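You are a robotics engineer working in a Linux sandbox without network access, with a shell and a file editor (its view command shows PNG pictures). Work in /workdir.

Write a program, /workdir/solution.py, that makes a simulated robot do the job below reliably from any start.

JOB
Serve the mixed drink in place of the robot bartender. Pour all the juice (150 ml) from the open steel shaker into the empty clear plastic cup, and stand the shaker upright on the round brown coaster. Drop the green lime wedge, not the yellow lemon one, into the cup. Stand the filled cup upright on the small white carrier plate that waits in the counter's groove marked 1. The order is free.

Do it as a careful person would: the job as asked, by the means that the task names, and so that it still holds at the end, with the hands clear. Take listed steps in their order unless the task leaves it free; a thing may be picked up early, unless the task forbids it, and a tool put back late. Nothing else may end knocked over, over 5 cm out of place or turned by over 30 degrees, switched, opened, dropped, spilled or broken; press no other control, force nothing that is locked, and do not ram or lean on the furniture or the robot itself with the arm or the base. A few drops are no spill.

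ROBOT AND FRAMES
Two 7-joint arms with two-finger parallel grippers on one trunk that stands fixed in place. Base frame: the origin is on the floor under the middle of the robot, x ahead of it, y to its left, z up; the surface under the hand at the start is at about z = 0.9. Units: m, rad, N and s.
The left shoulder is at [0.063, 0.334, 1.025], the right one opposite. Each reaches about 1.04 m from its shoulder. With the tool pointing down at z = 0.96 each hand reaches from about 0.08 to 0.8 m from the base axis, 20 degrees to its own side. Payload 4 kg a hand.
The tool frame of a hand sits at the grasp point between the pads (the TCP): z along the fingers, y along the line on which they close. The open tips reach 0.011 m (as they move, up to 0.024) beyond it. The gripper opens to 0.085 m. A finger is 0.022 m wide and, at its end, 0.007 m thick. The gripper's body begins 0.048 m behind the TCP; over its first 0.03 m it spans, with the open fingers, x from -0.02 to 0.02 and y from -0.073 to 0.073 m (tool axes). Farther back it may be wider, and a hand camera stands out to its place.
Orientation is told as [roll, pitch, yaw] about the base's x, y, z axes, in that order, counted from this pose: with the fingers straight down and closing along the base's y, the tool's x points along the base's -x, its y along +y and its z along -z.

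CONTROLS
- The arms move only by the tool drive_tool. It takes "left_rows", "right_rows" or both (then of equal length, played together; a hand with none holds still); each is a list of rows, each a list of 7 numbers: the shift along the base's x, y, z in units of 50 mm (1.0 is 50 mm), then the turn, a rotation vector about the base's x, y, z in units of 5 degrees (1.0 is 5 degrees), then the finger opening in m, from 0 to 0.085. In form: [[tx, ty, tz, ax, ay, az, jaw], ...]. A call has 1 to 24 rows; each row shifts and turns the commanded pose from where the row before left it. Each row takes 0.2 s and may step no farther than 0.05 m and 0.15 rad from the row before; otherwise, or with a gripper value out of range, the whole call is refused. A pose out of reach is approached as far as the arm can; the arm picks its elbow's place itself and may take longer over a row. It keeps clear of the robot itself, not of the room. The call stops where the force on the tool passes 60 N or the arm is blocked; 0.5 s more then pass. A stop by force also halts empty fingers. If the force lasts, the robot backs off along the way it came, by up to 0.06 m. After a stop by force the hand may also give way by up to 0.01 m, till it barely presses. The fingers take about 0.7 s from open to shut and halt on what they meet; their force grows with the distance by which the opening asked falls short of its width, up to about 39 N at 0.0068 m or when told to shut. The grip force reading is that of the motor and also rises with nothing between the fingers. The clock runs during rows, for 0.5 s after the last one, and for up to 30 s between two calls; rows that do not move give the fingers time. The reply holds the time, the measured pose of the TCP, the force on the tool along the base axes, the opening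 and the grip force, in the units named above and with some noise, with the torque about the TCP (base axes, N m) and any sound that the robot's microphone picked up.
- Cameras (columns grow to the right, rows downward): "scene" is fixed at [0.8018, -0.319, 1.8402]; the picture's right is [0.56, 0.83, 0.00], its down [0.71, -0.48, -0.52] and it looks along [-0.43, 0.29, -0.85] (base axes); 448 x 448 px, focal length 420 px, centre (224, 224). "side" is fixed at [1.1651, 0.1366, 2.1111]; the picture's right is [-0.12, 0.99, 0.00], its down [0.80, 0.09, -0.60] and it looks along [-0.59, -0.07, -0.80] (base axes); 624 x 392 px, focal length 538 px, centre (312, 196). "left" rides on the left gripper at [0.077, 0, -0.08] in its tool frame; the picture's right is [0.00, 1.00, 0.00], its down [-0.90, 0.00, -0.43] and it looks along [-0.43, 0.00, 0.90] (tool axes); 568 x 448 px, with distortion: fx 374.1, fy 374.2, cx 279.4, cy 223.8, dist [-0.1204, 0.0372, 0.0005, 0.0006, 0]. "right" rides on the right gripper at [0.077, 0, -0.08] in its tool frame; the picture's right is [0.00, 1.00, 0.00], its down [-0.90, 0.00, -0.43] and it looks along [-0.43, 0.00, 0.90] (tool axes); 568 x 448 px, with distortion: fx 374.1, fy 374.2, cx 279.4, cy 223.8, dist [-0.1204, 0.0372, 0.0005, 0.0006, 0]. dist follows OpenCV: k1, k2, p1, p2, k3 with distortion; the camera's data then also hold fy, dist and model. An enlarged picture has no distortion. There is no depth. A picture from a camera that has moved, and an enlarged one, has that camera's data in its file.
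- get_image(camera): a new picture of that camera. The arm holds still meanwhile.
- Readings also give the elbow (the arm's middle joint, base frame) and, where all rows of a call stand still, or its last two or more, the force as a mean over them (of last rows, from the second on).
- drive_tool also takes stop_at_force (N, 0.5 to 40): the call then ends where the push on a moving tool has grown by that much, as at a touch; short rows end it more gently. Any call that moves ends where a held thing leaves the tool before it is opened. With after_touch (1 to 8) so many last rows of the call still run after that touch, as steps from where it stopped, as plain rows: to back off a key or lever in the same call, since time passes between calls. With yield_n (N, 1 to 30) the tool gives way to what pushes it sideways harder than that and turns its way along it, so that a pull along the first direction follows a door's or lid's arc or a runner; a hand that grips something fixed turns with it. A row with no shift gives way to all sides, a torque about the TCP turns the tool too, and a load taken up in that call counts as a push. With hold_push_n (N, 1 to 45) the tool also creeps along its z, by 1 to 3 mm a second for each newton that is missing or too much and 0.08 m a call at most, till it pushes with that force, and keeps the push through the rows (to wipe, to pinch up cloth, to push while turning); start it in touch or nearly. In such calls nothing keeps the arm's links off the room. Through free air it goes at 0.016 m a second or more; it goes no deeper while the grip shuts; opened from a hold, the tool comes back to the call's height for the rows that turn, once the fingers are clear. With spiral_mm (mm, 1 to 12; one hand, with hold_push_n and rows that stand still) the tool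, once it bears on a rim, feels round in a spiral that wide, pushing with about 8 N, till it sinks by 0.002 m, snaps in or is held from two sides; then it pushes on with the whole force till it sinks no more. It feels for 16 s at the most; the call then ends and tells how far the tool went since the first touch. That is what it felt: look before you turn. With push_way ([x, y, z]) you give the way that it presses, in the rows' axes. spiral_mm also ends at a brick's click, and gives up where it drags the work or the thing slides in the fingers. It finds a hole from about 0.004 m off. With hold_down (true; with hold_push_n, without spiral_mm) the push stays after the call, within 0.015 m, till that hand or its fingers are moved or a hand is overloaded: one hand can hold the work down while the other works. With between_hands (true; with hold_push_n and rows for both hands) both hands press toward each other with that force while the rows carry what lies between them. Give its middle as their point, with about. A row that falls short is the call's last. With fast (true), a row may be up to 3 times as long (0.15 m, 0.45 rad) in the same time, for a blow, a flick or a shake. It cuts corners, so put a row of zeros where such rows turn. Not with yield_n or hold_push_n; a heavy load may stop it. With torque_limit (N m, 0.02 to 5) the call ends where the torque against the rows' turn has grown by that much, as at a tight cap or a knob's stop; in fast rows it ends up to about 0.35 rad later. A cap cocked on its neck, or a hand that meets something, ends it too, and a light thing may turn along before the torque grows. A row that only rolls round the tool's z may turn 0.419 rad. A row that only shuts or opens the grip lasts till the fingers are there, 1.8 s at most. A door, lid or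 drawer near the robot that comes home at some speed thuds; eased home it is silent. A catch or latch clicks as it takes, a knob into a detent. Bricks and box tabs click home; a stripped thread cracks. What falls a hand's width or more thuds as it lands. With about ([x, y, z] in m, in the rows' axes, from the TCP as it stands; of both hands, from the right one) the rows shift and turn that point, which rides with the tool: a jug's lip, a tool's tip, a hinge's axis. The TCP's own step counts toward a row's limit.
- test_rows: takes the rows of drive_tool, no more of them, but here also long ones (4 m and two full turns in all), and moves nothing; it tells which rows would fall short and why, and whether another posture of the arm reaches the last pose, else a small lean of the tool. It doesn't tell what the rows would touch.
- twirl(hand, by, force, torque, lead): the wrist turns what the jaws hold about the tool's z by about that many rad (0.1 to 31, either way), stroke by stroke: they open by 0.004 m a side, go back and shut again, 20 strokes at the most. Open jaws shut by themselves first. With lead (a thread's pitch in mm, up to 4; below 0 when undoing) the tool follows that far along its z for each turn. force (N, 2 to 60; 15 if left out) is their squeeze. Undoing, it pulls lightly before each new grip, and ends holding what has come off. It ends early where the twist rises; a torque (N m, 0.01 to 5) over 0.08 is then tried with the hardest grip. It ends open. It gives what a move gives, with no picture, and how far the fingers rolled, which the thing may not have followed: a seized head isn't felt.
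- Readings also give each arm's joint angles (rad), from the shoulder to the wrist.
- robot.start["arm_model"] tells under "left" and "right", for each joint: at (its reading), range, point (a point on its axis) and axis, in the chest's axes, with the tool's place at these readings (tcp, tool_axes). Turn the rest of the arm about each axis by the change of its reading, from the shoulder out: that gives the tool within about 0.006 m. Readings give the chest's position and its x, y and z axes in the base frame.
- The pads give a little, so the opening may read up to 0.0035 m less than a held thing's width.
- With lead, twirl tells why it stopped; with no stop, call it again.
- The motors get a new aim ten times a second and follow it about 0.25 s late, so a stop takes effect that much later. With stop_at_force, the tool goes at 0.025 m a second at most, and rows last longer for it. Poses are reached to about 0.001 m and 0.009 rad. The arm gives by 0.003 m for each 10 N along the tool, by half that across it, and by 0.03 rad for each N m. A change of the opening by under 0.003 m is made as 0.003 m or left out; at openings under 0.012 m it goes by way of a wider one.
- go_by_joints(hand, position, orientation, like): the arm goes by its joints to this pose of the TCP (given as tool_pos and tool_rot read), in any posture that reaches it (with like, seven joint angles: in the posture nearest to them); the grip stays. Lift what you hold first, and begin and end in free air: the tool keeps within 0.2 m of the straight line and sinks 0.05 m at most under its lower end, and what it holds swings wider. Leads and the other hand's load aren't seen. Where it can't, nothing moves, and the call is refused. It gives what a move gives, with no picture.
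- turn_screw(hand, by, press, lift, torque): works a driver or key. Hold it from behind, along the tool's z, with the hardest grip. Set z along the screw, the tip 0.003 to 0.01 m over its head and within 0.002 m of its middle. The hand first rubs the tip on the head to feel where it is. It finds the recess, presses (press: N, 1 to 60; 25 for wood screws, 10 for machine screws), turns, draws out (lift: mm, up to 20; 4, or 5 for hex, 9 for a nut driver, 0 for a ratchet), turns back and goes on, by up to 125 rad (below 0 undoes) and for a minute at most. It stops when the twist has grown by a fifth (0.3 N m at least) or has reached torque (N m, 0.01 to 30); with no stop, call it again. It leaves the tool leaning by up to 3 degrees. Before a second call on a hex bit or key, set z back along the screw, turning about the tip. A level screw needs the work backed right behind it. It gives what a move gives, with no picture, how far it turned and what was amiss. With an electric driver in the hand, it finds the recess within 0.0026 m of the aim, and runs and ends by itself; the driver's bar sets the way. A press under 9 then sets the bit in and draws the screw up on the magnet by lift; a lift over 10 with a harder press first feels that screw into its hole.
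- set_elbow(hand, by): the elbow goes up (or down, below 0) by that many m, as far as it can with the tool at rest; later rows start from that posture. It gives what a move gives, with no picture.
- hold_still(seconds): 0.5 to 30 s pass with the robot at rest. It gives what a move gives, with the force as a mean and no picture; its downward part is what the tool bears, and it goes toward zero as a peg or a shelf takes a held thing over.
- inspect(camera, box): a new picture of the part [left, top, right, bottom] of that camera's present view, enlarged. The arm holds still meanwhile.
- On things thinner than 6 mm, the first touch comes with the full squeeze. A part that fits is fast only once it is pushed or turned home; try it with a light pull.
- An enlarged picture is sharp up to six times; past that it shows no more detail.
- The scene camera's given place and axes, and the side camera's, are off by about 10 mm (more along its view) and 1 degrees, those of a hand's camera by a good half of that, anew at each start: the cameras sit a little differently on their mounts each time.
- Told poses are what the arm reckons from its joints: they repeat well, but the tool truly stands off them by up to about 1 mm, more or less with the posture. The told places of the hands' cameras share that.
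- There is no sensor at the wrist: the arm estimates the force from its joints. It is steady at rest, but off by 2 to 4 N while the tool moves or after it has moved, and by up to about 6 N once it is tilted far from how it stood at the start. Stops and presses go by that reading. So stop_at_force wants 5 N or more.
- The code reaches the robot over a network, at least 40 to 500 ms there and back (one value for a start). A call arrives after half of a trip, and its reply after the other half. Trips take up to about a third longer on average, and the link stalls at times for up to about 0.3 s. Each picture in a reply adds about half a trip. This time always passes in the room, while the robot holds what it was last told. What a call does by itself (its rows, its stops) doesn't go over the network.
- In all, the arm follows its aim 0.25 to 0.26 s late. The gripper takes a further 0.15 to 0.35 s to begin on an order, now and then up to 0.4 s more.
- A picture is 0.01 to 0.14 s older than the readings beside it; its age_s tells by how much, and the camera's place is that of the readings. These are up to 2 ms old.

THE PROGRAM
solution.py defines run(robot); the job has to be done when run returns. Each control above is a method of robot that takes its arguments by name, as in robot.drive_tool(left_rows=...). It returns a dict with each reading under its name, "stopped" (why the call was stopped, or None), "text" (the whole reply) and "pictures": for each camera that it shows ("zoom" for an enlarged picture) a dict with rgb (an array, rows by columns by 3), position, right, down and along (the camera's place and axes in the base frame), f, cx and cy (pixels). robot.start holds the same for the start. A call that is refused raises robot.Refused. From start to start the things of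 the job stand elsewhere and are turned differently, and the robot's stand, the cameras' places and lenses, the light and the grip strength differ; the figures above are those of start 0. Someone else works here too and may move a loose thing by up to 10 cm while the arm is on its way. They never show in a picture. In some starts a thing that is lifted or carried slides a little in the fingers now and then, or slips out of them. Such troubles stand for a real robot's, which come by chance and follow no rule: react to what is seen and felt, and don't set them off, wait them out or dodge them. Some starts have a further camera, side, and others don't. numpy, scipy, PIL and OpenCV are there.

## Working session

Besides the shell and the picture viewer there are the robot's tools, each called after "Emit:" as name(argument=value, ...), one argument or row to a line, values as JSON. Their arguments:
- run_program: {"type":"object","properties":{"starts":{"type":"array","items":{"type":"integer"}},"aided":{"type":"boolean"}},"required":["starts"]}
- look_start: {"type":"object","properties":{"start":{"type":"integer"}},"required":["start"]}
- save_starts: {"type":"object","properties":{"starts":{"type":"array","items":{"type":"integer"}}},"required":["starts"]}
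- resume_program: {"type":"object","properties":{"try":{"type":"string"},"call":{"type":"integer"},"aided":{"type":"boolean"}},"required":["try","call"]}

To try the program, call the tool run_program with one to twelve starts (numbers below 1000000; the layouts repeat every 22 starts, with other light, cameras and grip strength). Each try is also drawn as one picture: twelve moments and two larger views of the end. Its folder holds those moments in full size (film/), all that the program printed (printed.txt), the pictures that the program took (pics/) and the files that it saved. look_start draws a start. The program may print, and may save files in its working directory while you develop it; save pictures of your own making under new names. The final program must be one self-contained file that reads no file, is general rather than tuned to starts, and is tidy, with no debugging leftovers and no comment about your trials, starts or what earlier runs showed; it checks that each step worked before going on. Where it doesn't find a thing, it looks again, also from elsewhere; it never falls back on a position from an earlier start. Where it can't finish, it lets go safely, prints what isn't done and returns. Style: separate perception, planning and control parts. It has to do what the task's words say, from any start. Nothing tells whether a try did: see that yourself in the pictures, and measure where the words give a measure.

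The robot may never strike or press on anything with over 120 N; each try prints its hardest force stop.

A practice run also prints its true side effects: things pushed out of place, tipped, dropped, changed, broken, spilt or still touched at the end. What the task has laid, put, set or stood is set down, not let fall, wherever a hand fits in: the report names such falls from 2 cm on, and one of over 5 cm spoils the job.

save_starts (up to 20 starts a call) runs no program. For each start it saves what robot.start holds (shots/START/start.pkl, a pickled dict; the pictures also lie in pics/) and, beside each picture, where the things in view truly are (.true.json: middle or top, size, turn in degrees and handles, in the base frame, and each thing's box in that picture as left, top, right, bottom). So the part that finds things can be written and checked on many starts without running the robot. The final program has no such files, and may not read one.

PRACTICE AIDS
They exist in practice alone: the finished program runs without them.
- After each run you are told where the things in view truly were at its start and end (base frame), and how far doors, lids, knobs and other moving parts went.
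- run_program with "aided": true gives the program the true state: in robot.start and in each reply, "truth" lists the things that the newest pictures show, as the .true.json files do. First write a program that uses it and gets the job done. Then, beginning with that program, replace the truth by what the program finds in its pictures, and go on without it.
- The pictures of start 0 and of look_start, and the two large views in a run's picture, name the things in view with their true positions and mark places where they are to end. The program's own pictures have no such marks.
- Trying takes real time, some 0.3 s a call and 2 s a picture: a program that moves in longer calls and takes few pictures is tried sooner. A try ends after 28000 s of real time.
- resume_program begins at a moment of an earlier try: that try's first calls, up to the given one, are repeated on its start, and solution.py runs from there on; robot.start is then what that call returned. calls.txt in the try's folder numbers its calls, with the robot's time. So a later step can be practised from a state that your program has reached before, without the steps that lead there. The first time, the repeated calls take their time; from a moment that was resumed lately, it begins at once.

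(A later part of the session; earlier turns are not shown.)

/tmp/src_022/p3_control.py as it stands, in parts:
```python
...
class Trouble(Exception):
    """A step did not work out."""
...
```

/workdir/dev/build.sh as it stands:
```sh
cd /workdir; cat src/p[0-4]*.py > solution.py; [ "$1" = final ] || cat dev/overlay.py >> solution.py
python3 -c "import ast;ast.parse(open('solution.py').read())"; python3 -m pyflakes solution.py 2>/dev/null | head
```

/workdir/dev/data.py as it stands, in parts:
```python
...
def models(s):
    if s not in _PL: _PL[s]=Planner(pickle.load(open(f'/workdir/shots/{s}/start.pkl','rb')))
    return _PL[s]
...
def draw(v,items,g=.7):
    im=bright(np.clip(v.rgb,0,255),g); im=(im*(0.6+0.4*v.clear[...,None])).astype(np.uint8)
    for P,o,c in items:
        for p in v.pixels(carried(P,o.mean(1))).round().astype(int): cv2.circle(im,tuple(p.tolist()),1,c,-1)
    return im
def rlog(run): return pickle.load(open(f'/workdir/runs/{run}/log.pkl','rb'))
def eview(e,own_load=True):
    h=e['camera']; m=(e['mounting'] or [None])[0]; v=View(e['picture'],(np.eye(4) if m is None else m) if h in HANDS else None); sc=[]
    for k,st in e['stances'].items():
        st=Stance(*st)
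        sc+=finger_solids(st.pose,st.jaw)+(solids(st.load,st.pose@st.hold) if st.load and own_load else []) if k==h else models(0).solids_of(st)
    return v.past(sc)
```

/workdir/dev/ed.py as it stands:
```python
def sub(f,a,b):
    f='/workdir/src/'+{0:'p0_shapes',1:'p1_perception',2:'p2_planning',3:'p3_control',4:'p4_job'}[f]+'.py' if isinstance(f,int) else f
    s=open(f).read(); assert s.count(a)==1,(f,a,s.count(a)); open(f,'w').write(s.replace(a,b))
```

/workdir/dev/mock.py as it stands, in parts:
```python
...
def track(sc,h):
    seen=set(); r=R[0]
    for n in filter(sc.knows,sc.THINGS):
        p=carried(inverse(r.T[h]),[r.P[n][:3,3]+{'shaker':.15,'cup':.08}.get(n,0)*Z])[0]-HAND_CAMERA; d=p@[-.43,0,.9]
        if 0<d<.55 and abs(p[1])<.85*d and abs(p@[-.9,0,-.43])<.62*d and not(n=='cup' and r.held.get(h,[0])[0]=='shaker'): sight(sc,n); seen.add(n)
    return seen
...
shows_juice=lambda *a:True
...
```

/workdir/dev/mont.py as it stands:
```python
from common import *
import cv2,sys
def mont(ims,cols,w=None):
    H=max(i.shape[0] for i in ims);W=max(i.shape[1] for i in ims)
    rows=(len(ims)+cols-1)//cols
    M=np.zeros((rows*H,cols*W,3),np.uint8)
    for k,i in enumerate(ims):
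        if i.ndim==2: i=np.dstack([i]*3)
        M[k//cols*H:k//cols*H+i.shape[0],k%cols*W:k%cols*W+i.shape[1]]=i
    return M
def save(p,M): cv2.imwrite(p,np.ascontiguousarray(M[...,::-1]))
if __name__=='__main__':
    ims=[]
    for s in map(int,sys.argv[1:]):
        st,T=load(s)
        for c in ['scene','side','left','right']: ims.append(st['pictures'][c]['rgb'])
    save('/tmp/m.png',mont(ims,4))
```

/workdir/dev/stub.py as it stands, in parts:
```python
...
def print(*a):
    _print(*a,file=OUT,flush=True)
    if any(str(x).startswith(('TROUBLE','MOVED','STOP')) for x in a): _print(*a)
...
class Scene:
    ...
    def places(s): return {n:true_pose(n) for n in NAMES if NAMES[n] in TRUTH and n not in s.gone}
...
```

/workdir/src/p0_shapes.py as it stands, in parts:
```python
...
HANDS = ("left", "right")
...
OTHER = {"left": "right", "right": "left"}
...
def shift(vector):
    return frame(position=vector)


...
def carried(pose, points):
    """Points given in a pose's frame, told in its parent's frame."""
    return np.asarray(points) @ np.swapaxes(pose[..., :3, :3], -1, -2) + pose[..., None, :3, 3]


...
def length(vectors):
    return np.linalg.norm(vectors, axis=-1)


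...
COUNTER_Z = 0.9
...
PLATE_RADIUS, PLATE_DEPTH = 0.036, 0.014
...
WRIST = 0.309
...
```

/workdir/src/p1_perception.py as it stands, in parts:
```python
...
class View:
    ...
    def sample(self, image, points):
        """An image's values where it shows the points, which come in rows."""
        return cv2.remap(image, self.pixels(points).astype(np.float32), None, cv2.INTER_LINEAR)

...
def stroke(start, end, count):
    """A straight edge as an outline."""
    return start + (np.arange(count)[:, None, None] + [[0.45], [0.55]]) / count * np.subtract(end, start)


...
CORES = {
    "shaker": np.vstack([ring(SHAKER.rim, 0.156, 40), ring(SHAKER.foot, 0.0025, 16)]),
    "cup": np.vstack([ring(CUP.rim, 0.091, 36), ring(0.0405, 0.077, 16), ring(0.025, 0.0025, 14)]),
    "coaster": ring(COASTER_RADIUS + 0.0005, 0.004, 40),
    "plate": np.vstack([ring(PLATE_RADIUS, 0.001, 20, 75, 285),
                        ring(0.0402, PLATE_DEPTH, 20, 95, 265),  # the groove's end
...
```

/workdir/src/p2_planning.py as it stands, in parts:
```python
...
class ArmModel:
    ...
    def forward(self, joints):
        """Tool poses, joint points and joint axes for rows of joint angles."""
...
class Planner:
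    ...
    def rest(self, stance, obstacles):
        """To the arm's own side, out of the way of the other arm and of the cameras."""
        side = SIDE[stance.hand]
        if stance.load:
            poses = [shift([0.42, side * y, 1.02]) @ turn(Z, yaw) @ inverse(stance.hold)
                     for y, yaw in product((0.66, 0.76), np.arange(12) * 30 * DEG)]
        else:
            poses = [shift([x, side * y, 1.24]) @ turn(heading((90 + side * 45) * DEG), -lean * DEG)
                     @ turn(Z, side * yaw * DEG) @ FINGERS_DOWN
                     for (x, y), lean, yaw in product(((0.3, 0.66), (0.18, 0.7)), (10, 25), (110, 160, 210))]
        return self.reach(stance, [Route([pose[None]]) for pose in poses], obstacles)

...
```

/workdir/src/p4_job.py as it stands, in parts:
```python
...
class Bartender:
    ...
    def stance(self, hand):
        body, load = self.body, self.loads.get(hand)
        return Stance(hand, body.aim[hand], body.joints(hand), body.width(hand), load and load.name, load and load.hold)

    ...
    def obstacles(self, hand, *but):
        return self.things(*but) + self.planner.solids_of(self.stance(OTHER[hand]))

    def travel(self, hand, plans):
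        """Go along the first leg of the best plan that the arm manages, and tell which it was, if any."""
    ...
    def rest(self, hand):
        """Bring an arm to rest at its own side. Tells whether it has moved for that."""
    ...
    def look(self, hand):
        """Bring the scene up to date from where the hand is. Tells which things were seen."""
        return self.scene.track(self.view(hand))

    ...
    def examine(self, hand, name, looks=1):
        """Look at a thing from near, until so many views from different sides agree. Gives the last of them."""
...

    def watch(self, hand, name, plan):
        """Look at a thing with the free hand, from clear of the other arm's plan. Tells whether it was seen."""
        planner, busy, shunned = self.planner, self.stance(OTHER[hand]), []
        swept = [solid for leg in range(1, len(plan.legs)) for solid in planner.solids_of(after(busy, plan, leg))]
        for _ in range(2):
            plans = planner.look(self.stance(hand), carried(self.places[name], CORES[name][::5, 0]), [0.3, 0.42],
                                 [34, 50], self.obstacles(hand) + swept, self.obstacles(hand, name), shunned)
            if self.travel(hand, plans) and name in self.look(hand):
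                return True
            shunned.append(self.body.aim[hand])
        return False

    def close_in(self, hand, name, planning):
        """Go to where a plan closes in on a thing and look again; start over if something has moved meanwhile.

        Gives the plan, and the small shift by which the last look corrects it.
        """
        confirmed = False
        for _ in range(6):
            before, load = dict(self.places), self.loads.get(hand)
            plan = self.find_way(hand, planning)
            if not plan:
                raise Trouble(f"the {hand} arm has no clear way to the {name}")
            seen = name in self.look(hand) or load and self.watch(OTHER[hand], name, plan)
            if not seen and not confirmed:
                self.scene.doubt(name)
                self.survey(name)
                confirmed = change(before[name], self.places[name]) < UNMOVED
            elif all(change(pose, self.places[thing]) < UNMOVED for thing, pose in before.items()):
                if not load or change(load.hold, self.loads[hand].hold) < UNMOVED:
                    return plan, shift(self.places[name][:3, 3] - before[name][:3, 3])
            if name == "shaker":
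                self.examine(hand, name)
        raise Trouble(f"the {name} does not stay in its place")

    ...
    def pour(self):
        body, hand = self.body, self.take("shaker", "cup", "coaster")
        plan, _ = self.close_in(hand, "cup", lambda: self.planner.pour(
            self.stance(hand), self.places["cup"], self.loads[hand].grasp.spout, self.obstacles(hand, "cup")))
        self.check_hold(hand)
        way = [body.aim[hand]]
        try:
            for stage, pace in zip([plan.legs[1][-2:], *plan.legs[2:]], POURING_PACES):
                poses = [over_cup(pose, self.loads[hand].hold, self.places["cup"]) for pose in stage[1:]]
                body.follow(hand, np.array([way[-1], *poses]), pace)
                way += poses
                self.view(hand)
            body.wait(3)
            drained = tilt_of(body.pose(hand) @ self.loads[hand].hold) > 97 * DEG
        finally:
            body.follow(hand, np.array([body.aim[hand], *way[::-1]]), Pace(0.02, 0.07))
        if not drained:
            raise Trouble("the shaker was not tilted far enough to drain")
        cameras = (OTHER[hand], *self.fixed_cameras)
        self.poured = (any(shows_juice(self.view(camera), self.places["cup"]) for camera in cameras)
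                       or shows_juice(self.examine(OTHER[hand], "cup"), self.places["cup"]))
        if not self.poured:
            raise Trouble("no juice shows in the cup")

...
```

```bash
cd /workdir/dev; cat > /tmp/e.py <<'E'
from ed import sub
s=open('/workdir/src/p4_job.py').read()
a=s.index('    def watch('); b=s.index('    def close_in(')
sub(4,s[a:b],'''    def watch(self, hand, name):
        """Look at a thing past the other arm, and get out of that arm's way again. Gives the view that shows it."""
        shunned, showing = [], None
        while not showing and len(shunned) < 2:
            plans = self.planner.look(self.stance(hand), carried(self.places[name], CORES[name][::5, 0]), [0.3, 0.42],
                                      [36, 54], self.obstacles(hand), self.obstacles(hand, name), shunned)
            view = self.travel(hand, plans) and self.view(hand)
            showing = view if view and name in self.scene.track(view) else None
            shunned.append(self.body.aim[hand])
        if hand not in self.resting and not self.rest(hand):
            raise Trouble(f"the {hand} arm cannot get out of the way")
        return showing

    def views_of(self, hand, name):
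        """Views of a thing, as many as are wanted: from the fixed cameras, then from near with a free hand."""
        yield from map(self.view, self.fixed_cameras)
        yield self.watch(hand, name) or self.examine(hand, name)

''')
sub(4,'self.watch(OTHER[hand], name, plan)','self.watch(OTHER[hand], name)')
sub(4,'''        cameras = (OTHER[hand], *self.fixed_cameras)
        self.poured = (any(shows_juice(self.view(camera), self.places["cup"]) for camera in cameras)
                       or shows_juice(self.examine(OTHER[hand], "cup"), self.places["cup"]))
''','''        self.poured = any(shows_juice(view, self.places["cup"]) for view in self.views_of(OTHER[hand], "cup"))
''')
sub(2,'shift([0.42, side * y, 1.02])','shift([0.42, side * y, COUNTER_Z + 0.06])')
E
PYTHONPATH=. python3 /tmp/e.py; sh build.sh; timeout 575 python3 mock.py "range(22)" | sort -n | sed "s/'u': [0-9]*,* *//; s/'//g; s/{shaker:.*//" | cut -c1-200
```

```text
0 ok 237 cpu20 [1.4  0.37] [0.46 0.  ]  
1 ok 239 cpu29 [1.42 0.9 ] [0.36 0.  ] {cost5 left close_in/pick/take/pour: 1} 
2 ok 258 cpu23 [1.72 0.85] [0.33 0.  ] {} 
3 ok 256 cpu24 [1.13 0.37] [0.51 0.  ] {} 
4 ok 233 cpu24 [0.98 0.37] [0.36 0.  ]  
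5 ok 262 cpu43 [1.68 1.06] [0.24 0.  ] {} 
6 ok 253 cpu28 [1.57 1.06] [0.32 0.  ] {} 
7 ok 247 cpu40 [1.58 1.12] [0.41 0.  ] {} 
8 ok 267 cpu42 [1.33 1.06] [0.42 0.  ] {cost6 left close_in/pick/take/pour: 1} 
9 ok 273 cpu31 [1.41 0.43] [0.37 0.  ] {} 
10 ok 264 cpu37 [1.4  0.88] [0.38 0.  ] {} 
11 ok 235 cpu26 [1.26 0.37] [0.45 0.  ]  
12 ok 247 cpu38 [1.37 0.84] [0.5 0. ]  
13 ok 244 cpu39 [1.63 0.51] [0.5 0. ]  
14 ok 252 cpu46 [1.81 1.47] [0.42 0.  ] {cost6 left close_in/pick/take/pour: 1, } 
15 ok 248 cpu28 [1.25 0.37] [0.58 0.  ]  
16 ok 244 cpu35 [1.57 0.97] [0.36 0.  ] {} 
17 ok 259 cpu45 [1.57 1.3 ] [0.43 0.  ] {} 
18 ok 252 cpu34 [1.33 0.43] [0.34 0.  ] {} 
19 ok 252 cpu27 [0.93 0.37] [0.53 0.  ]  
20 ok 244 cpu20 [1.22 0.57] [0.54 0.  ] {} 
21 ok 273 cpu57 [1.55 1.27] [0.41 0.  ] {leaning: 1} 
```

Emit:
run_program(
  starts=[227,107,8,15,12,21],
  aided=true,
)

```text
start 227: the program ran to its end; ended at 281 s after 144 calls; force stops 0; side effects: none; picture: runs/032_start227/film.png
truly, at the start (base frame, m): left steel shaker middle [0.355, 0.228, 0.982], turned -63.0 degrees; clear plastic cup middle [0.295, -0.066, 0.947], turned 11.0 degrees; coaster middle [0.459, 0.439, 0.903], turned 104.0 degrees; lime wedge middle [0.6, 0.05, 0.91], turned -57.0 degrees; first lane plate top [0.461, -0.319, 0.886], turned -90.0 degrees; left steel shaker lid middle [0.405, 0.253, 1.115], turned to 95.0 degrees (shut 0.0, open 105.0); left steel shaker clip middle [0.318, 0.157, 1.039], turned to 50.0 degrees (shut 0.0, open 50.0); first lane carrier middle [0.479, -0.322, 0.885], slid to 0.9 (shut 0.0, open 0.9); lemon wedge middle [0.6, 0.138, 0.912], turned -90.0 degrees
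truly, at the end (base frame, m): left steel shaker middle [0.459, 0.438, 0.988], turned -169.0 degrees; clear plastic cup middle [0.462, -0.319, 0.933], turned 51.0 degrees; coaster middle [0.459, 0.439, 0.903], turned 105.0 degrees; lime wedge middle [0.473, -0.316, 0.907], turned -78.0 degrees; first lane plate top [0.461, -0.319, 0.886], turned -90.0 degrees; left steel shaker clip middle [0.402, 0.493, 1.045], turned to 50.0 degrees (shut 0.0, open 50.0); left steel shaker lid middle [0.47, 0.382, 1.121], turned to 95.3 degrees (shut 0.0, open 105.0)
truly, parts that move: left steel shaker lid turns from 0 (shut) to 105 (open) degrees: 95 at the start, 95 to 95.3 on the way, 95.3 at the end; left steel shaker clip turns from 0 (shut) to 50 (open) degrees: 50 at the start, 50 to 50 on the way, 50 at the end; first lane carrier slides from 0 (shut) to 900 (open) mm: 900 at the start, 900 to 900 on the way, 900 at the end

start 107: the program ran to its end; ended at 547 s after 366 calls; force stops 0; side effects: none; picture: runs/032_start107/film.png
truly, at the start (base frame, m): left steel shaker middle [0.427, 0.018, 0.982], turned 163.0 degrees; clear plastic cup middle [0.476, 0.173, 0.947], turned -120.0 degrees; coaster middle [0.701, 0.319, 0.903], turned -74.0 degrees; lime wedge middle [0.644, 0.015, 0.91], turned -59.0 degrees; first lane plate top [0.511, -0.27, 0.886], turned -90.0 degrees; left steel shaker lid middle [0.411, -0.036, 1.115], turned to 95.0 degrees (shut 0.0, open 105.0); left steel shaker clip middle [0.402, 0.093, 1.039], turned to 50.0 degrees (shut 0.0, open 50.0); first lane carrier middle [0.529, -0.272, 0.885], slid to 0.9 (shut 0.0, open 0.9)
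truly, at the end (base frame, m): left steel shaker middle [0.705, 0.317, 0.988], turned -104.0 degrees; clear plastic cup middle [0.511, -0.269, 0.933], turned -120.0 degrees; coaster middle [0.7, 0.319, 0.903], turned -74.0 degrees; first lane plate top [0.511, -0.27, 0.886], turned -90.0 degrees
truly, parts that move: left steel shaker lid turns from 0 (shut) to 105 (open) degrees: 95 at the start, 95 to 95.3 on the way, 95.1 at the end; left steel shaker clip turns from 0 (shut) to 50 (open) degrees: 50 at the start, 50 to 50 on the way, 50 at the end; first lane carrier slides from 0 (shut) to 900 (open) mm: 900 at the start, 899.8 to 900 on the way, 899.8 at the end
100 SHORT ['left hand out of reach, approached as far as the arm can: row 8 (row 8: joint 4, 6 at its end (1 is at the shoulder); short by 0.008 m and 0.0 rad)']
100 TROUBLE the left arm was stopped: it fell short
106 DOUBT coaster examine/take/stand
151 TROUBLE not found: coaster
230 TROUBLE not found: coaster
276 TROUBLE not found: coaster
321 TROUBLE not found: coaster
366 TROUBLE not found: coaster
Not done: stand the shaker on the coaster (not found: coaster).

start 8: the program ran to its end; ended at 361 s after 149 calls; force stops 0; side effects: none; picture: runs/032_start8/film.png
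truly, at the start (base frame, m): left steel shaker middle [0.218, 0.055, 0.982], turned -73.0 degrees; clear plastic cup middle [0.241, -0.11, 0.947], turned -12.0 degrees; coaster middle [0.449, 0.215, 0.903], turned 12.0 degrees; lime wedge middle [0.347, -0.027, 0.91], turned -153.0 degrees; first lane plate top [0.411, -0.319, 0.886], turned -90.0 degrees; left steel shaker lid middle [0.272, 0.071, 1.115], turned to 95.0 degrees (shut 0.0, open 105.0); left steel shaker clip middle [0.17, -0.009, 1.039], turned to 50.0 degrees (shut 0.0, open 50.0); lemon wedge middle [0.409, 0.1, 0.912], turned -90.0 degrees; first lane carrier middle [0.429, -0.322, 0.885], slid to 0.9 (shut 0.0, open 0.9)
truly, at the end (base frame, m): left steel shaker middle [0.447, 0.21, 0.988], turned 129.0 degrees; clear plastic cup middle [0.412, -0.32, 0.933], turned -74.0 degrees; coaster middle [0.452, 0.213, 0.903], turned 12.0 degrees; lime wedge middle [0.406, -0.332, 0.907], turned 159.0 degrees; first lane plate top [0.411, -0.32, 0.886], turned -90.0 degrees
truly, parts that move: left steel shaker lid turns from 0 (shut) to 105 (open) degrees: 95 at the start, 95 to 95.6 on the way, 95.3 at the end; left steel shaker clip turns from 0 (shut) to 50 (open) degrees: 50 at the start, 50 to 50 on the way, 50 at the end; first lane carrier slides from 0 (shut) to 900 (open) mm: 900 at the start, 899.9 to 900 on the way, 899.9 at the end

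start 15: the program ran to its end; ended at 279 s after 142 calls; force stops 0; side effects: none; picture: runs/032_start15/film.png
truly, at the start (base frame, m): left steel shaker middle [0.317, 0.07, 0.982], turned -101.0 degrees; clear plastic cup middle [0.619, 0.089, 0.947], turned -109.0 degrees; coaster middle [0.635, 0.282, 0.903], turned -138.0 degrees; lime wedge middle [0.593, -0.095, 0.91], turned 90.0 degrees; first lane plate top [0.511, -0.32, 0.886], turned -90.0 degrees; left steel shaker lid middle [0.372, 0.059, 1.115], turned to 95.0 degrees (shut 0.0, open 105.0); left steel shaker clip middle [0.244, 0.037, 1.039], turned to 50.0 degrees (shut 0.0, open 50.0); first lane carrier middle [0.529, -0.322, 0.885], slid to 0.9 (shut 0.0, open 0.9)
truly, at the end (base frame, m): left steel shaker middle [0.637, 0.286, 0.988], turned -23.0 degrees; clear plastic cup middle [0.51, -0.321, 0.933], turned -90.0 degrees; coaster middle [0.635, 0.282, 0.903], turned -138.0 degrees; lime wedge middle [0.519, -0.31, 0.903], turned 141.0 degrees; first lane plate top [0.512, -0.32, 0.886], turned -90.0 degrees
truly, parts that move: left steel shaker lid turns from 0 (shut) to 105 (open) degrees: 95 at the start, 95 to 96 on the way, 96 at the end; left steel shaker clip turns from 0 (shut) to 50 (open) degrees: 50 at the start, 50 to 50 on the way, 50 at the end; first lane carrier slides from 0 (shut) to 900 (open) mm: 900 at the start, 899.1 to 900 on the way, 899.2 at the end

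start 12: the program ran to its end; ended at 324 s after 148 calls; force stops 0; side effects: none; picture: runs/032_start12/film.png
truly, at the start (base frame, m): left steel shaker middle [0.331, 0.142, 0.982], turned -147.0 degrees; clear plastic cup middle [0.244, -0.075, 0.947], turned 13.0 degrees; coaster middle [0.444, 0.35, 0.903], turned -39.0 degrees; lime wedge middle [0.506, -0.084, 0.91], turned -125.0 degrees; first lane plate top [0.411, -0.319, 0.886], turned -90.0 degrees; left steel shaker lid middle [0.361, 0.095, 1.115], turned to 95.0 degrees (shut 0.0, open 105.0); left steel shaker clip middle [0.257, 0.172, 1.039], turned to 50.0 degrees (shut 0.0, open 50.0); first lane carrier middle [0.429, -0.322, 0.885], slid to 0.9 (shut 0.0, open 0.9); lemon wedge middle [0.593, 0.1, 0.912], turned -90.0 degrees
truly, at the end (base frame, m): left steel shaker middle [0.446, 0.348, 0.988], turned -169.0 degrees; clear plastic cup middle [0.411, -0.32, 0.933], turned -44.0 degrees; coaster middle [0.444, 0.35, 0.903], turned -38.0 degrees; lime wedge middle [0.415, -0.325, 0.897], turned -142.0 degrees; first lane plate top [0.412, -0.32, 0.886], turned -90.0 degrees; left steel shaker clip middle [0.388, 0.402, 1.045], turned to 50.0 degrees (shut 0.0, open 50.0); left steel shaker lid middle [0.457, 0.292, 1.121], turned to 95.1 degrees (shut 0.0, open 105.0)
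truly, parts that move: left steel shaker lid turns from 0 (shut) to 105 (open) degrees: 95 at the start, 95 to 95.2 on the way, 95.1 at the end; left steel shaker clip turns from 0 (shut) to 50 (open) degrees: 50 at the start, 50 to 50 on the way, 50 at the end; first lane carrier slides from 0 (shut) to 900 (open) mm: 900 at the start, 898.6 to 900 on the way, 898.7 at the end

start 21: the program ran to its end; ended at 296 s after 146 calls; force stops 0; side effects: none; picture: runs/032_start21/film.png
truly, at the start (base frame, m): left steel shaker middle [0.242, 0.017, 0.982], turned -2.0 degrees; clear plastic cup middle [0.238, -0.144, 0.947], turned -102.0 degrees; coaster middle [0.596, 0.315, 0.903], turned -164.0 degrees; lime wedge middle [0.389, 0.03, 0.91], turned -112.0 degrees; first lane plate top [0.411, -0.369, 0.886], turned -90.0 degrees; left steel shaker clip middle [0.286, -0.05, 1.039], turned to 50.0 degrees (shut 0.0, open 50.0); left steel shaker lid middle [0.244, 0.073, 1.115], turned to 95.0 degrees (shut 0.0, open 105.0); lemon wedge middle [0.497, 0.05, 0.912], turned -90.0 degrees; first lane carrier middle [0.429, -0.372, 0.885], slid to 0.9 (shut 0.0, open 0.9)
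truly, at the end (base frame, m): left steel shaker middle [0.595, 0.311, 0.988], turned 149.0 degrees; clear plastic cup middle [0.41, -0.37, 0.933], turned -142.0 degrees; coaster middle [0.596, 0.314, 0.903], turned -164.0 degrees; lime wedge middle [0.411, -0.375, 0.897], turned -167.0 degrees; first lane plate top [0.412, -0.37, 0.886], turned -90.0 degrees; left steel shaker clip middle [0.588, 0.39, 1.045], turned to 50.0 degrees (shut 0.0, open 50.0)
truly, parts that move: left steel shaker clip turns from 0 (shut) to 50 (open) degrees: 50 at the start, 50 to 50 on the way, 50 at the end; left steel shaker lid turns from 0 (shut) to 105 (open) degrees: 95 at the start, 95 to 95 on the way, 95 at the end; first lane carrier slides from 0 (shut) to 900 (open) mm: 900 at the start, 899.4 to 900 on the way, 899.4 at the end
```

```bash
cd /workdir; awk '$1>=50 && $1<=108' runs/032_start107/out.txt | cut -c1-200; for s in 227 8 15 12 21; do echo == $s; grep -E "held shaker|watch|views_of" runs/032_start$s/out.txt | sed 's/held shaker //; s/travel //' | cut -c1-100; done
```

```text
50 note shaker [0.43  0.022 0.9  ] -107 1.7 4 err [ 1.4 -1.3] 0
50 note plate [ 0.51  -0.267  0.886] -7 4.0 4 err [-0.6  3. ] 0
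50 travel left find_way/close_in/pick/take/pour 4 [3.1, 3.8]
54 note shaker [0.43  0.022 0.9  ] -106 1.5 4 err [ 1.6 -1.5] 1
59 held shaker slide 0 swing -2 tilt 2 err [ 0.  0. -1.] true tilt 0 0.0044
59 travel left find_way/close_in/pour 12 [0.4, 0.4]
62 held shaker slide -1 swing -3 tilt 1 err [-0.  1. -2.] true tilt 2 0.0044
62 travel right watch/close_in/pour 13 [0.3, 0.5]
66 travel right rest/watch/close_in/pour 12 [0.4, 0.5]
70 held shaker slide -1 swing -3 tilt 1 err [-0.  0. -1.] true tilt 2 0.0044
72 held shaker slide -1 swing -3 tilt 56 err [-0. -0. -1.] true tilt 53 0.0044
74 held shaker slide -2 swing -1 tilt 67 err [-1.  1.  0.] true tilt 66 0.0044
77 held shaker slide -2 swing -1 tilt 76 err [-1.  0.  0.] true tilt 75 0.0044
80 held shaker slide -3 swing -3 tilt 86 err [-0. -0.  2.] true tilt 84 0.0044
83 held shaker slide -4 swing -3 tilt 95 err [-1.  0.  2.] true tilt 93 0.0044
85 held shaker slide -4 swing -2 tilt 108 err [-0.  0.  1.] true tilt 107 0.0044
89 travel left find_way/close_in/bring/stand 7 [4.1, 4.5]
93 held shaker slide 2 swing -5 tilt 3 err [0. 1. 4.] true tilt 0 0.0044
93 note coaster [0.702 0.319 0.9  ] 0 1.5 4 err [ 1.  -0.3] 0
95 held shaker slide 1 swing -5 tilt 0 err [0. 2. 5.] true tilt 3 0.0044
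97 stop stopped in row 8 (left hand): the force on the tool changed by as much
98 held shaker slide 1 swing -5 tilt 1 err [0. 1. 5.] true tilt 2 0.0044
100 SHORT ['left hand out of reach, approached as far as the arm can: row 8 (row 8: joint 4, 6 at its end (1 is at the shoulder); short by 0.008 m and 0.0 rad)']
100 TROUBLE the left arm was stopped: it fell short
100 travel left find_way/examine/take/stand 8 [9.4, 9.4]
103 note shaker [0.7   0.314 0.906] -17 1.6 2 err [ 0.9 -4.2] -3
103 note lemon [0.753 0.147 0.9  ] 90 3.2 4 err [-3.1 -3.1] -180
103 travel left find_way/examine/take/stand 15 [9.0, 9.1]
106 note shaker [0.698 0.317 0.906] -14 0.8 3 err [-0.8 -1.5] 0
106 DOUBT coaster examine/take/stand
106 travel left find_way/survey/examine/take/stand 37 [0.5, 0.5]
== 227
60 slide 0 swing 0 tilt 2 err [ 2. -0. -0.] true tilt 1 0.0047
63 slide -1 swing -1 tilt 1 err [2. 1. 1.] true tilt 1 0.0047
63 right watch/close_in/pour 26 [0.2, 0.2]
66 right rest/watch/close_in/pour 12 [0.4, 0.5]
69 slide -2 swing -1 tilt 1 err [2. 1. 2.] true tilt 1 0.0047
71 slide -2 swing -1 tilt 55 err [3. 0. 2.] true tilt 54 0.0047
73 slide 0 swing -1 tilt 68 err [2. 0. 0.] true tilt 67 0.0047
76 slide 0 swing -1 tilt 76 err [2. 0. 0.] true tilt 76 0.0047
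79 slide 0 swing 0 tilt 84 err [2. 1. 0.] true tilt 83 0.0047
82 slide -1 swing 0 tilt 93 err [2. 1. 1.] true tilt 93 0.0047
84 slide 0 swing 0 tilt 106 err [2. 1. 1.] true tilt 106 0.0047
92 slide 18 swing 1 tilt 1 err [ 2.  1. -0.] true tilt 3 0.0045
95 slide 17 swing 1 tilt 0 err [2. 1. 1.] true tilt 2 0.0045
97 slide 17 swing 1 tilt 0 err [2. 2. 0.] true tilt 2 0.0045
100 slide 18 swing 1 tilt 0 err [ 2.  1. -1.] true tilt 1 0.0045
== 8
64 slide 16 swing 5 tilt 5 err [ 1. -0.  3.] true tilt 5 0.0048
69 slide 15 swing 4 tilt 2 err [ 1. -2.  4.] true tilt 0 0.0048
69 right watch/close_in/pour 28 [0.1, 0.2]
72 right rest/watch/close_in/pour 12 [0.2, 0.3]
75 slide 16 swing 4 tilt 2 err [ 1. -2.  5.] true tilt 0 0.0048
77 slide 16 swing 4 tilt 54 err [ 2. -2.  5.] true tilt 54 0.0048
79 slide 16 swing 4 tilt 67 err [ 1. -2.  4.] true tilt 67 0.0048
82 slide 15 swing 5 tilt 76 err [ 1. -1.  5.] true tilt 77 0.0048
85 slide 14 swing 5 tilt 85 err [ 0. -1.  5.] true tilt 86 0.0048
88 slide 15 swing 5 tilt 94 err [ 1. -1.  5.] true tilt 94 0.0048
90 slide 15 swing 4 tilt 107 err [ 2. -1.  5.] true tilt 107 0.0048
97 slide 35 swing 6 tilt 2 err [-1. -2. -0.] true tilt 2 0.0045
100 slide 34 swing 6 tilt 0 err [-1. -1.  1.] true tilt 1 0.0045
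102 slide 33 swing 6 tilt 0 err [-1. -1.  1.] true tilt 1 0.0045
105 slide 34 swing 6 tilt 0 err [-1. -2.  1.] true tilt 0 0.0045
== 15
62 slide 1 swing 0 tilt 1 err [-0. -1. -1.] true tilt 1 0.005
66 slide 1 swing -1 tilt 2 err [ 1. -0.  0.] true tilt 1 0.005
66 right watch/close_in/pour 50 [0.1, 0.2]
69 right rest/watch/close_in/pour 12 [0.4, 0.4]
72 slide 1 swing -1 tilt 2 err [ 1. -0. -0.] true tilt 1 0.005
74 slide 6 swing 2 tilt 54 err [-0. -0.  0.] true tilt 54 0.005
76 slide 6 swing 2 tilt 67 err [-1. -0. -0.] true tilt 67 0.005
79 slide 6 swing 2 tilt 76 err [-0.  0. -0.] true tilt 76 0.005
82 slide 7 swing 3 tilt 84 err [-0. -0. -0.] true tilt 84 0.0043
85 slide 7 swing 3 tilt 94 err [-1.  0. -0.] true tilt 93 0.0043
87 slide 7 swing 3 tilt 106 err [-1.  0. -1.] true tilt 106 0.0043
94 slide 7 swing 2 tilt 1 err [-0. -0. -0.] true tilt 0 0.0043
96 slide 6 swing 2 tilt 0 err [ 0. -0.  1.] true tilt 1 0.0043
99 slide 5 swing 1 tilt 2 err [ 1. -0.  2.] true tilt 0 0.0043
== 12
62 slide 2 swing -1 tilt 2 err [-0.  1. -3.] true tilt 0 0.0048
66 slide 2 swing -2 tilt 1 err [-1. -0. -2.] true tilt 2 0.0048
66 right watch/close_in/pour 29 [0.2, 0.2]
69 right rest/watch/close_in/pour 12 [0.4, 0.5]
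72 slide 1 swing -2 tilt 1 err [-1.  0. -2.] true tilt 2 0.0048
74 slide 0 swing -1 tilt 56 err [-1.  1.  0.] true tilt 55 0.0044
76 slide -1 swing -1 tilt 69 err [-1.  1. -0.] true tilt 68 0.0044
79 slide -1 swing -1 tilt 77 err [-0.  1.  1.] true tilt 77 0.0044
82 slide -1 swing -1 tilt 86 err [-1.  1.  1.] true tilt 86 0.0044
85 slide -2 swing -1 tilt 96 err [-1.  1.  1.] true tilt 95 0.0044
87 slide -1 swing -1 tilt 109 err [-1.  1.  0.] true tilt 108 0.0044
95 slide 17 swing -2 tilt 1 err [ 1.  1. -9.] true tilt 1 0.0044
98 slide 16 swing -2 tilt 0 err [ 1.  1. -8.] true tilt 1 0.0044
100 slide 14 swing -3 tilt 1 err [ 1.  1. -4.] true tilt 1 0.0044
103 slide 13 swing -3 tilt 0 err [ 1.  1. -3.] true tilt 2 0.0044
== 21
66 slide -1 swing -1 tilt 1 err [2. 0. 1.] true tilt 1 0.0048
69 slide 0 swing -1 tilt 54 err [2. 0. 0.] true tilt 54 0.0048
69 right watch/close_in/pour 13 [0.6, 0.6]
72 right rest/watch/close_in/pour 11 [0.5, 0.6]
75 slide 0 swing 0 tilt 54 err [ 2.  0. -1.] true tilt 54 0.0048
77 slide 0 swing 0 tilt 55 err [ 2.  1. -0.] true tilt 54 0.0048
79 slide 0 swing 0 tilt 67 err [ 1. -0. -1.] true tilt 67 0.0048
82 slide 1 swing 0 tilt 76 err [2. 0. 0.] true tilt 76 0.0048
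85 slide 3 swing 0 tilt 84 err [ 2.  1. -3.] true tilt 84 0.0048
88 slide 3 swing 0 tilt 93 err [ 2.  0. -2.] true tilt 93 0.0048
90 slide 3 swing 0 tilt 106 err [ 1.  1. -2.] true tilt 106 0.0048
97 slide -2 swing -1 tilt 1 err [1. 0. 3.] true tilt 1 0.0048
99 slide -2 swing -1 tilt 0 err [2. 1. 2.] true tilt 2 0.0048
102 slide -1 swing -1 tilt 1 err [ 2. -0.  2.] true tilt 1 0.0048
```

```bash
cd /workdir/dev; cat > /tmp/edge.py <<'E'
from data import *
m=models(0).models['left']; print(m.low,m.high)
for j4 in (m.low[3],m.low[3]+.02,m.low[3]+.1,m.low[3]+.25,m.low[3]+.4):
    q=np.array([[0,.5,0,j4,0,1.5,0]]); T,P,_=m.forward(q); print(round(j4,2),length(carried(T[0],[-WRIST*Z])[0]-m.shoulder).round(3))
ims=[]
for run in ('032_start227','032_start107','032_start8','032_start15'):
    L=rlog(run); pl=L[-1]['places']['plate']
    o=np.vstack([stroke((x,-.3,PLATE_DEPTH),(x,.9,PLATE_DEPTH),60) for x in (-.2,-.3,-.4)]+[stroke((-.3,.11,PLATE_DEPTH),(.3,.11,PLATE_DEPTH),30)])
    best=max((e for e in L if e['camera'] in HANDS),key=lambda e:(lambda v:v.sample(v.clear,carried(pl,o[:,0])[None]).sum())(eview(e)))
    ims.append(draw(eview(best),[(pl,o,(0,255,0))]))
cv2.imwrite('/tmp/m.png',np.vstack([np.hstack(ims[:2]),np.hstack(ims[2:])])[...,::-1])
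E
PYTHONPATH=. python3 /tmp/edge.py
```

```text
Traceback (most recent call last):
  File "/tmp/edge.py", line 1, in <module>
    from data import *
  File "/workdir/dev/data.py", line 1, in <module>
    import pickle,glob,numpy as np,cv2,sys,time
ModuleNotFoundError: No module named 'cv2'
```

View /tmp/m.png

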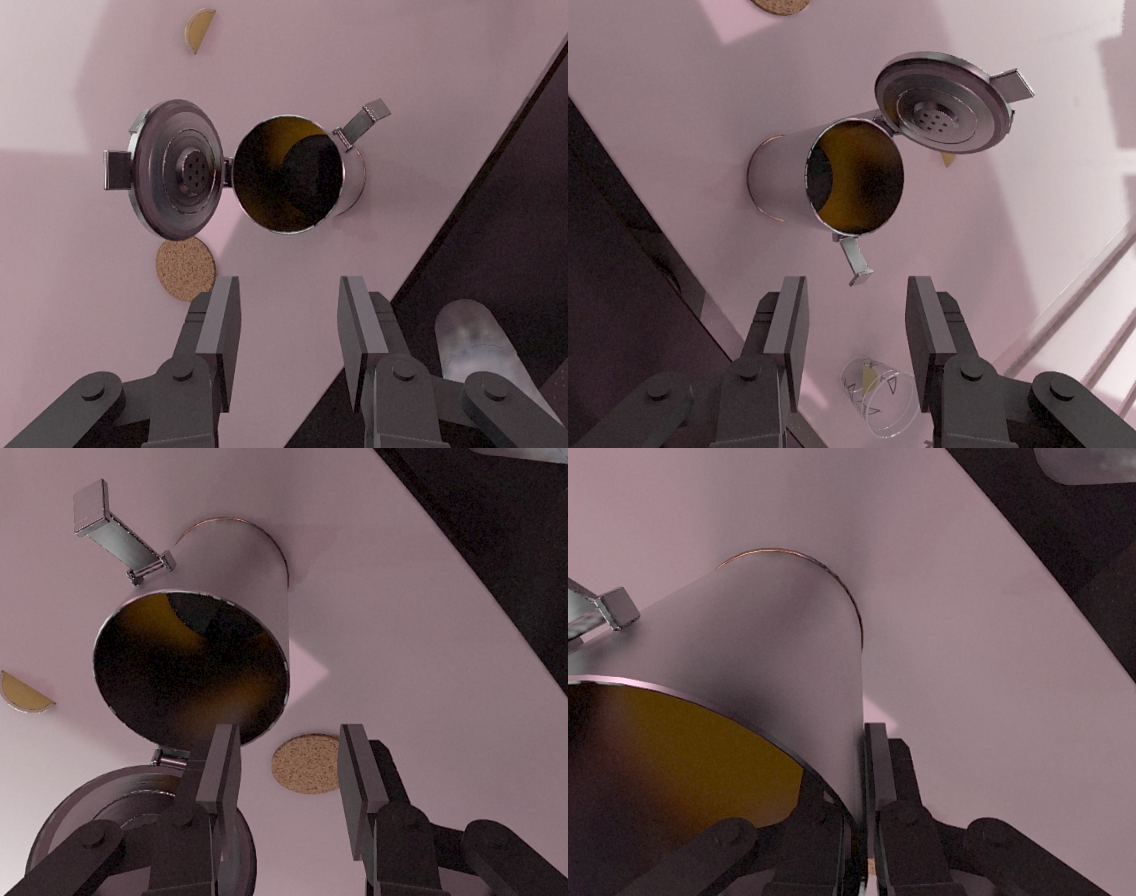

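```bash
cd /workdir/dev; cp /tmp/edge.py edge.py; python3 edge.py
```

```text
[-3.054 -2.199 -3.054  0.035 -3.054 -2.042 -3.054] [3.054 2.199 3.054 2.531 3.054 2.042 3.054]
0.03 0.734
0.05 0.733
0.13 0.732
0.28 0.726
0.43 0.716
```

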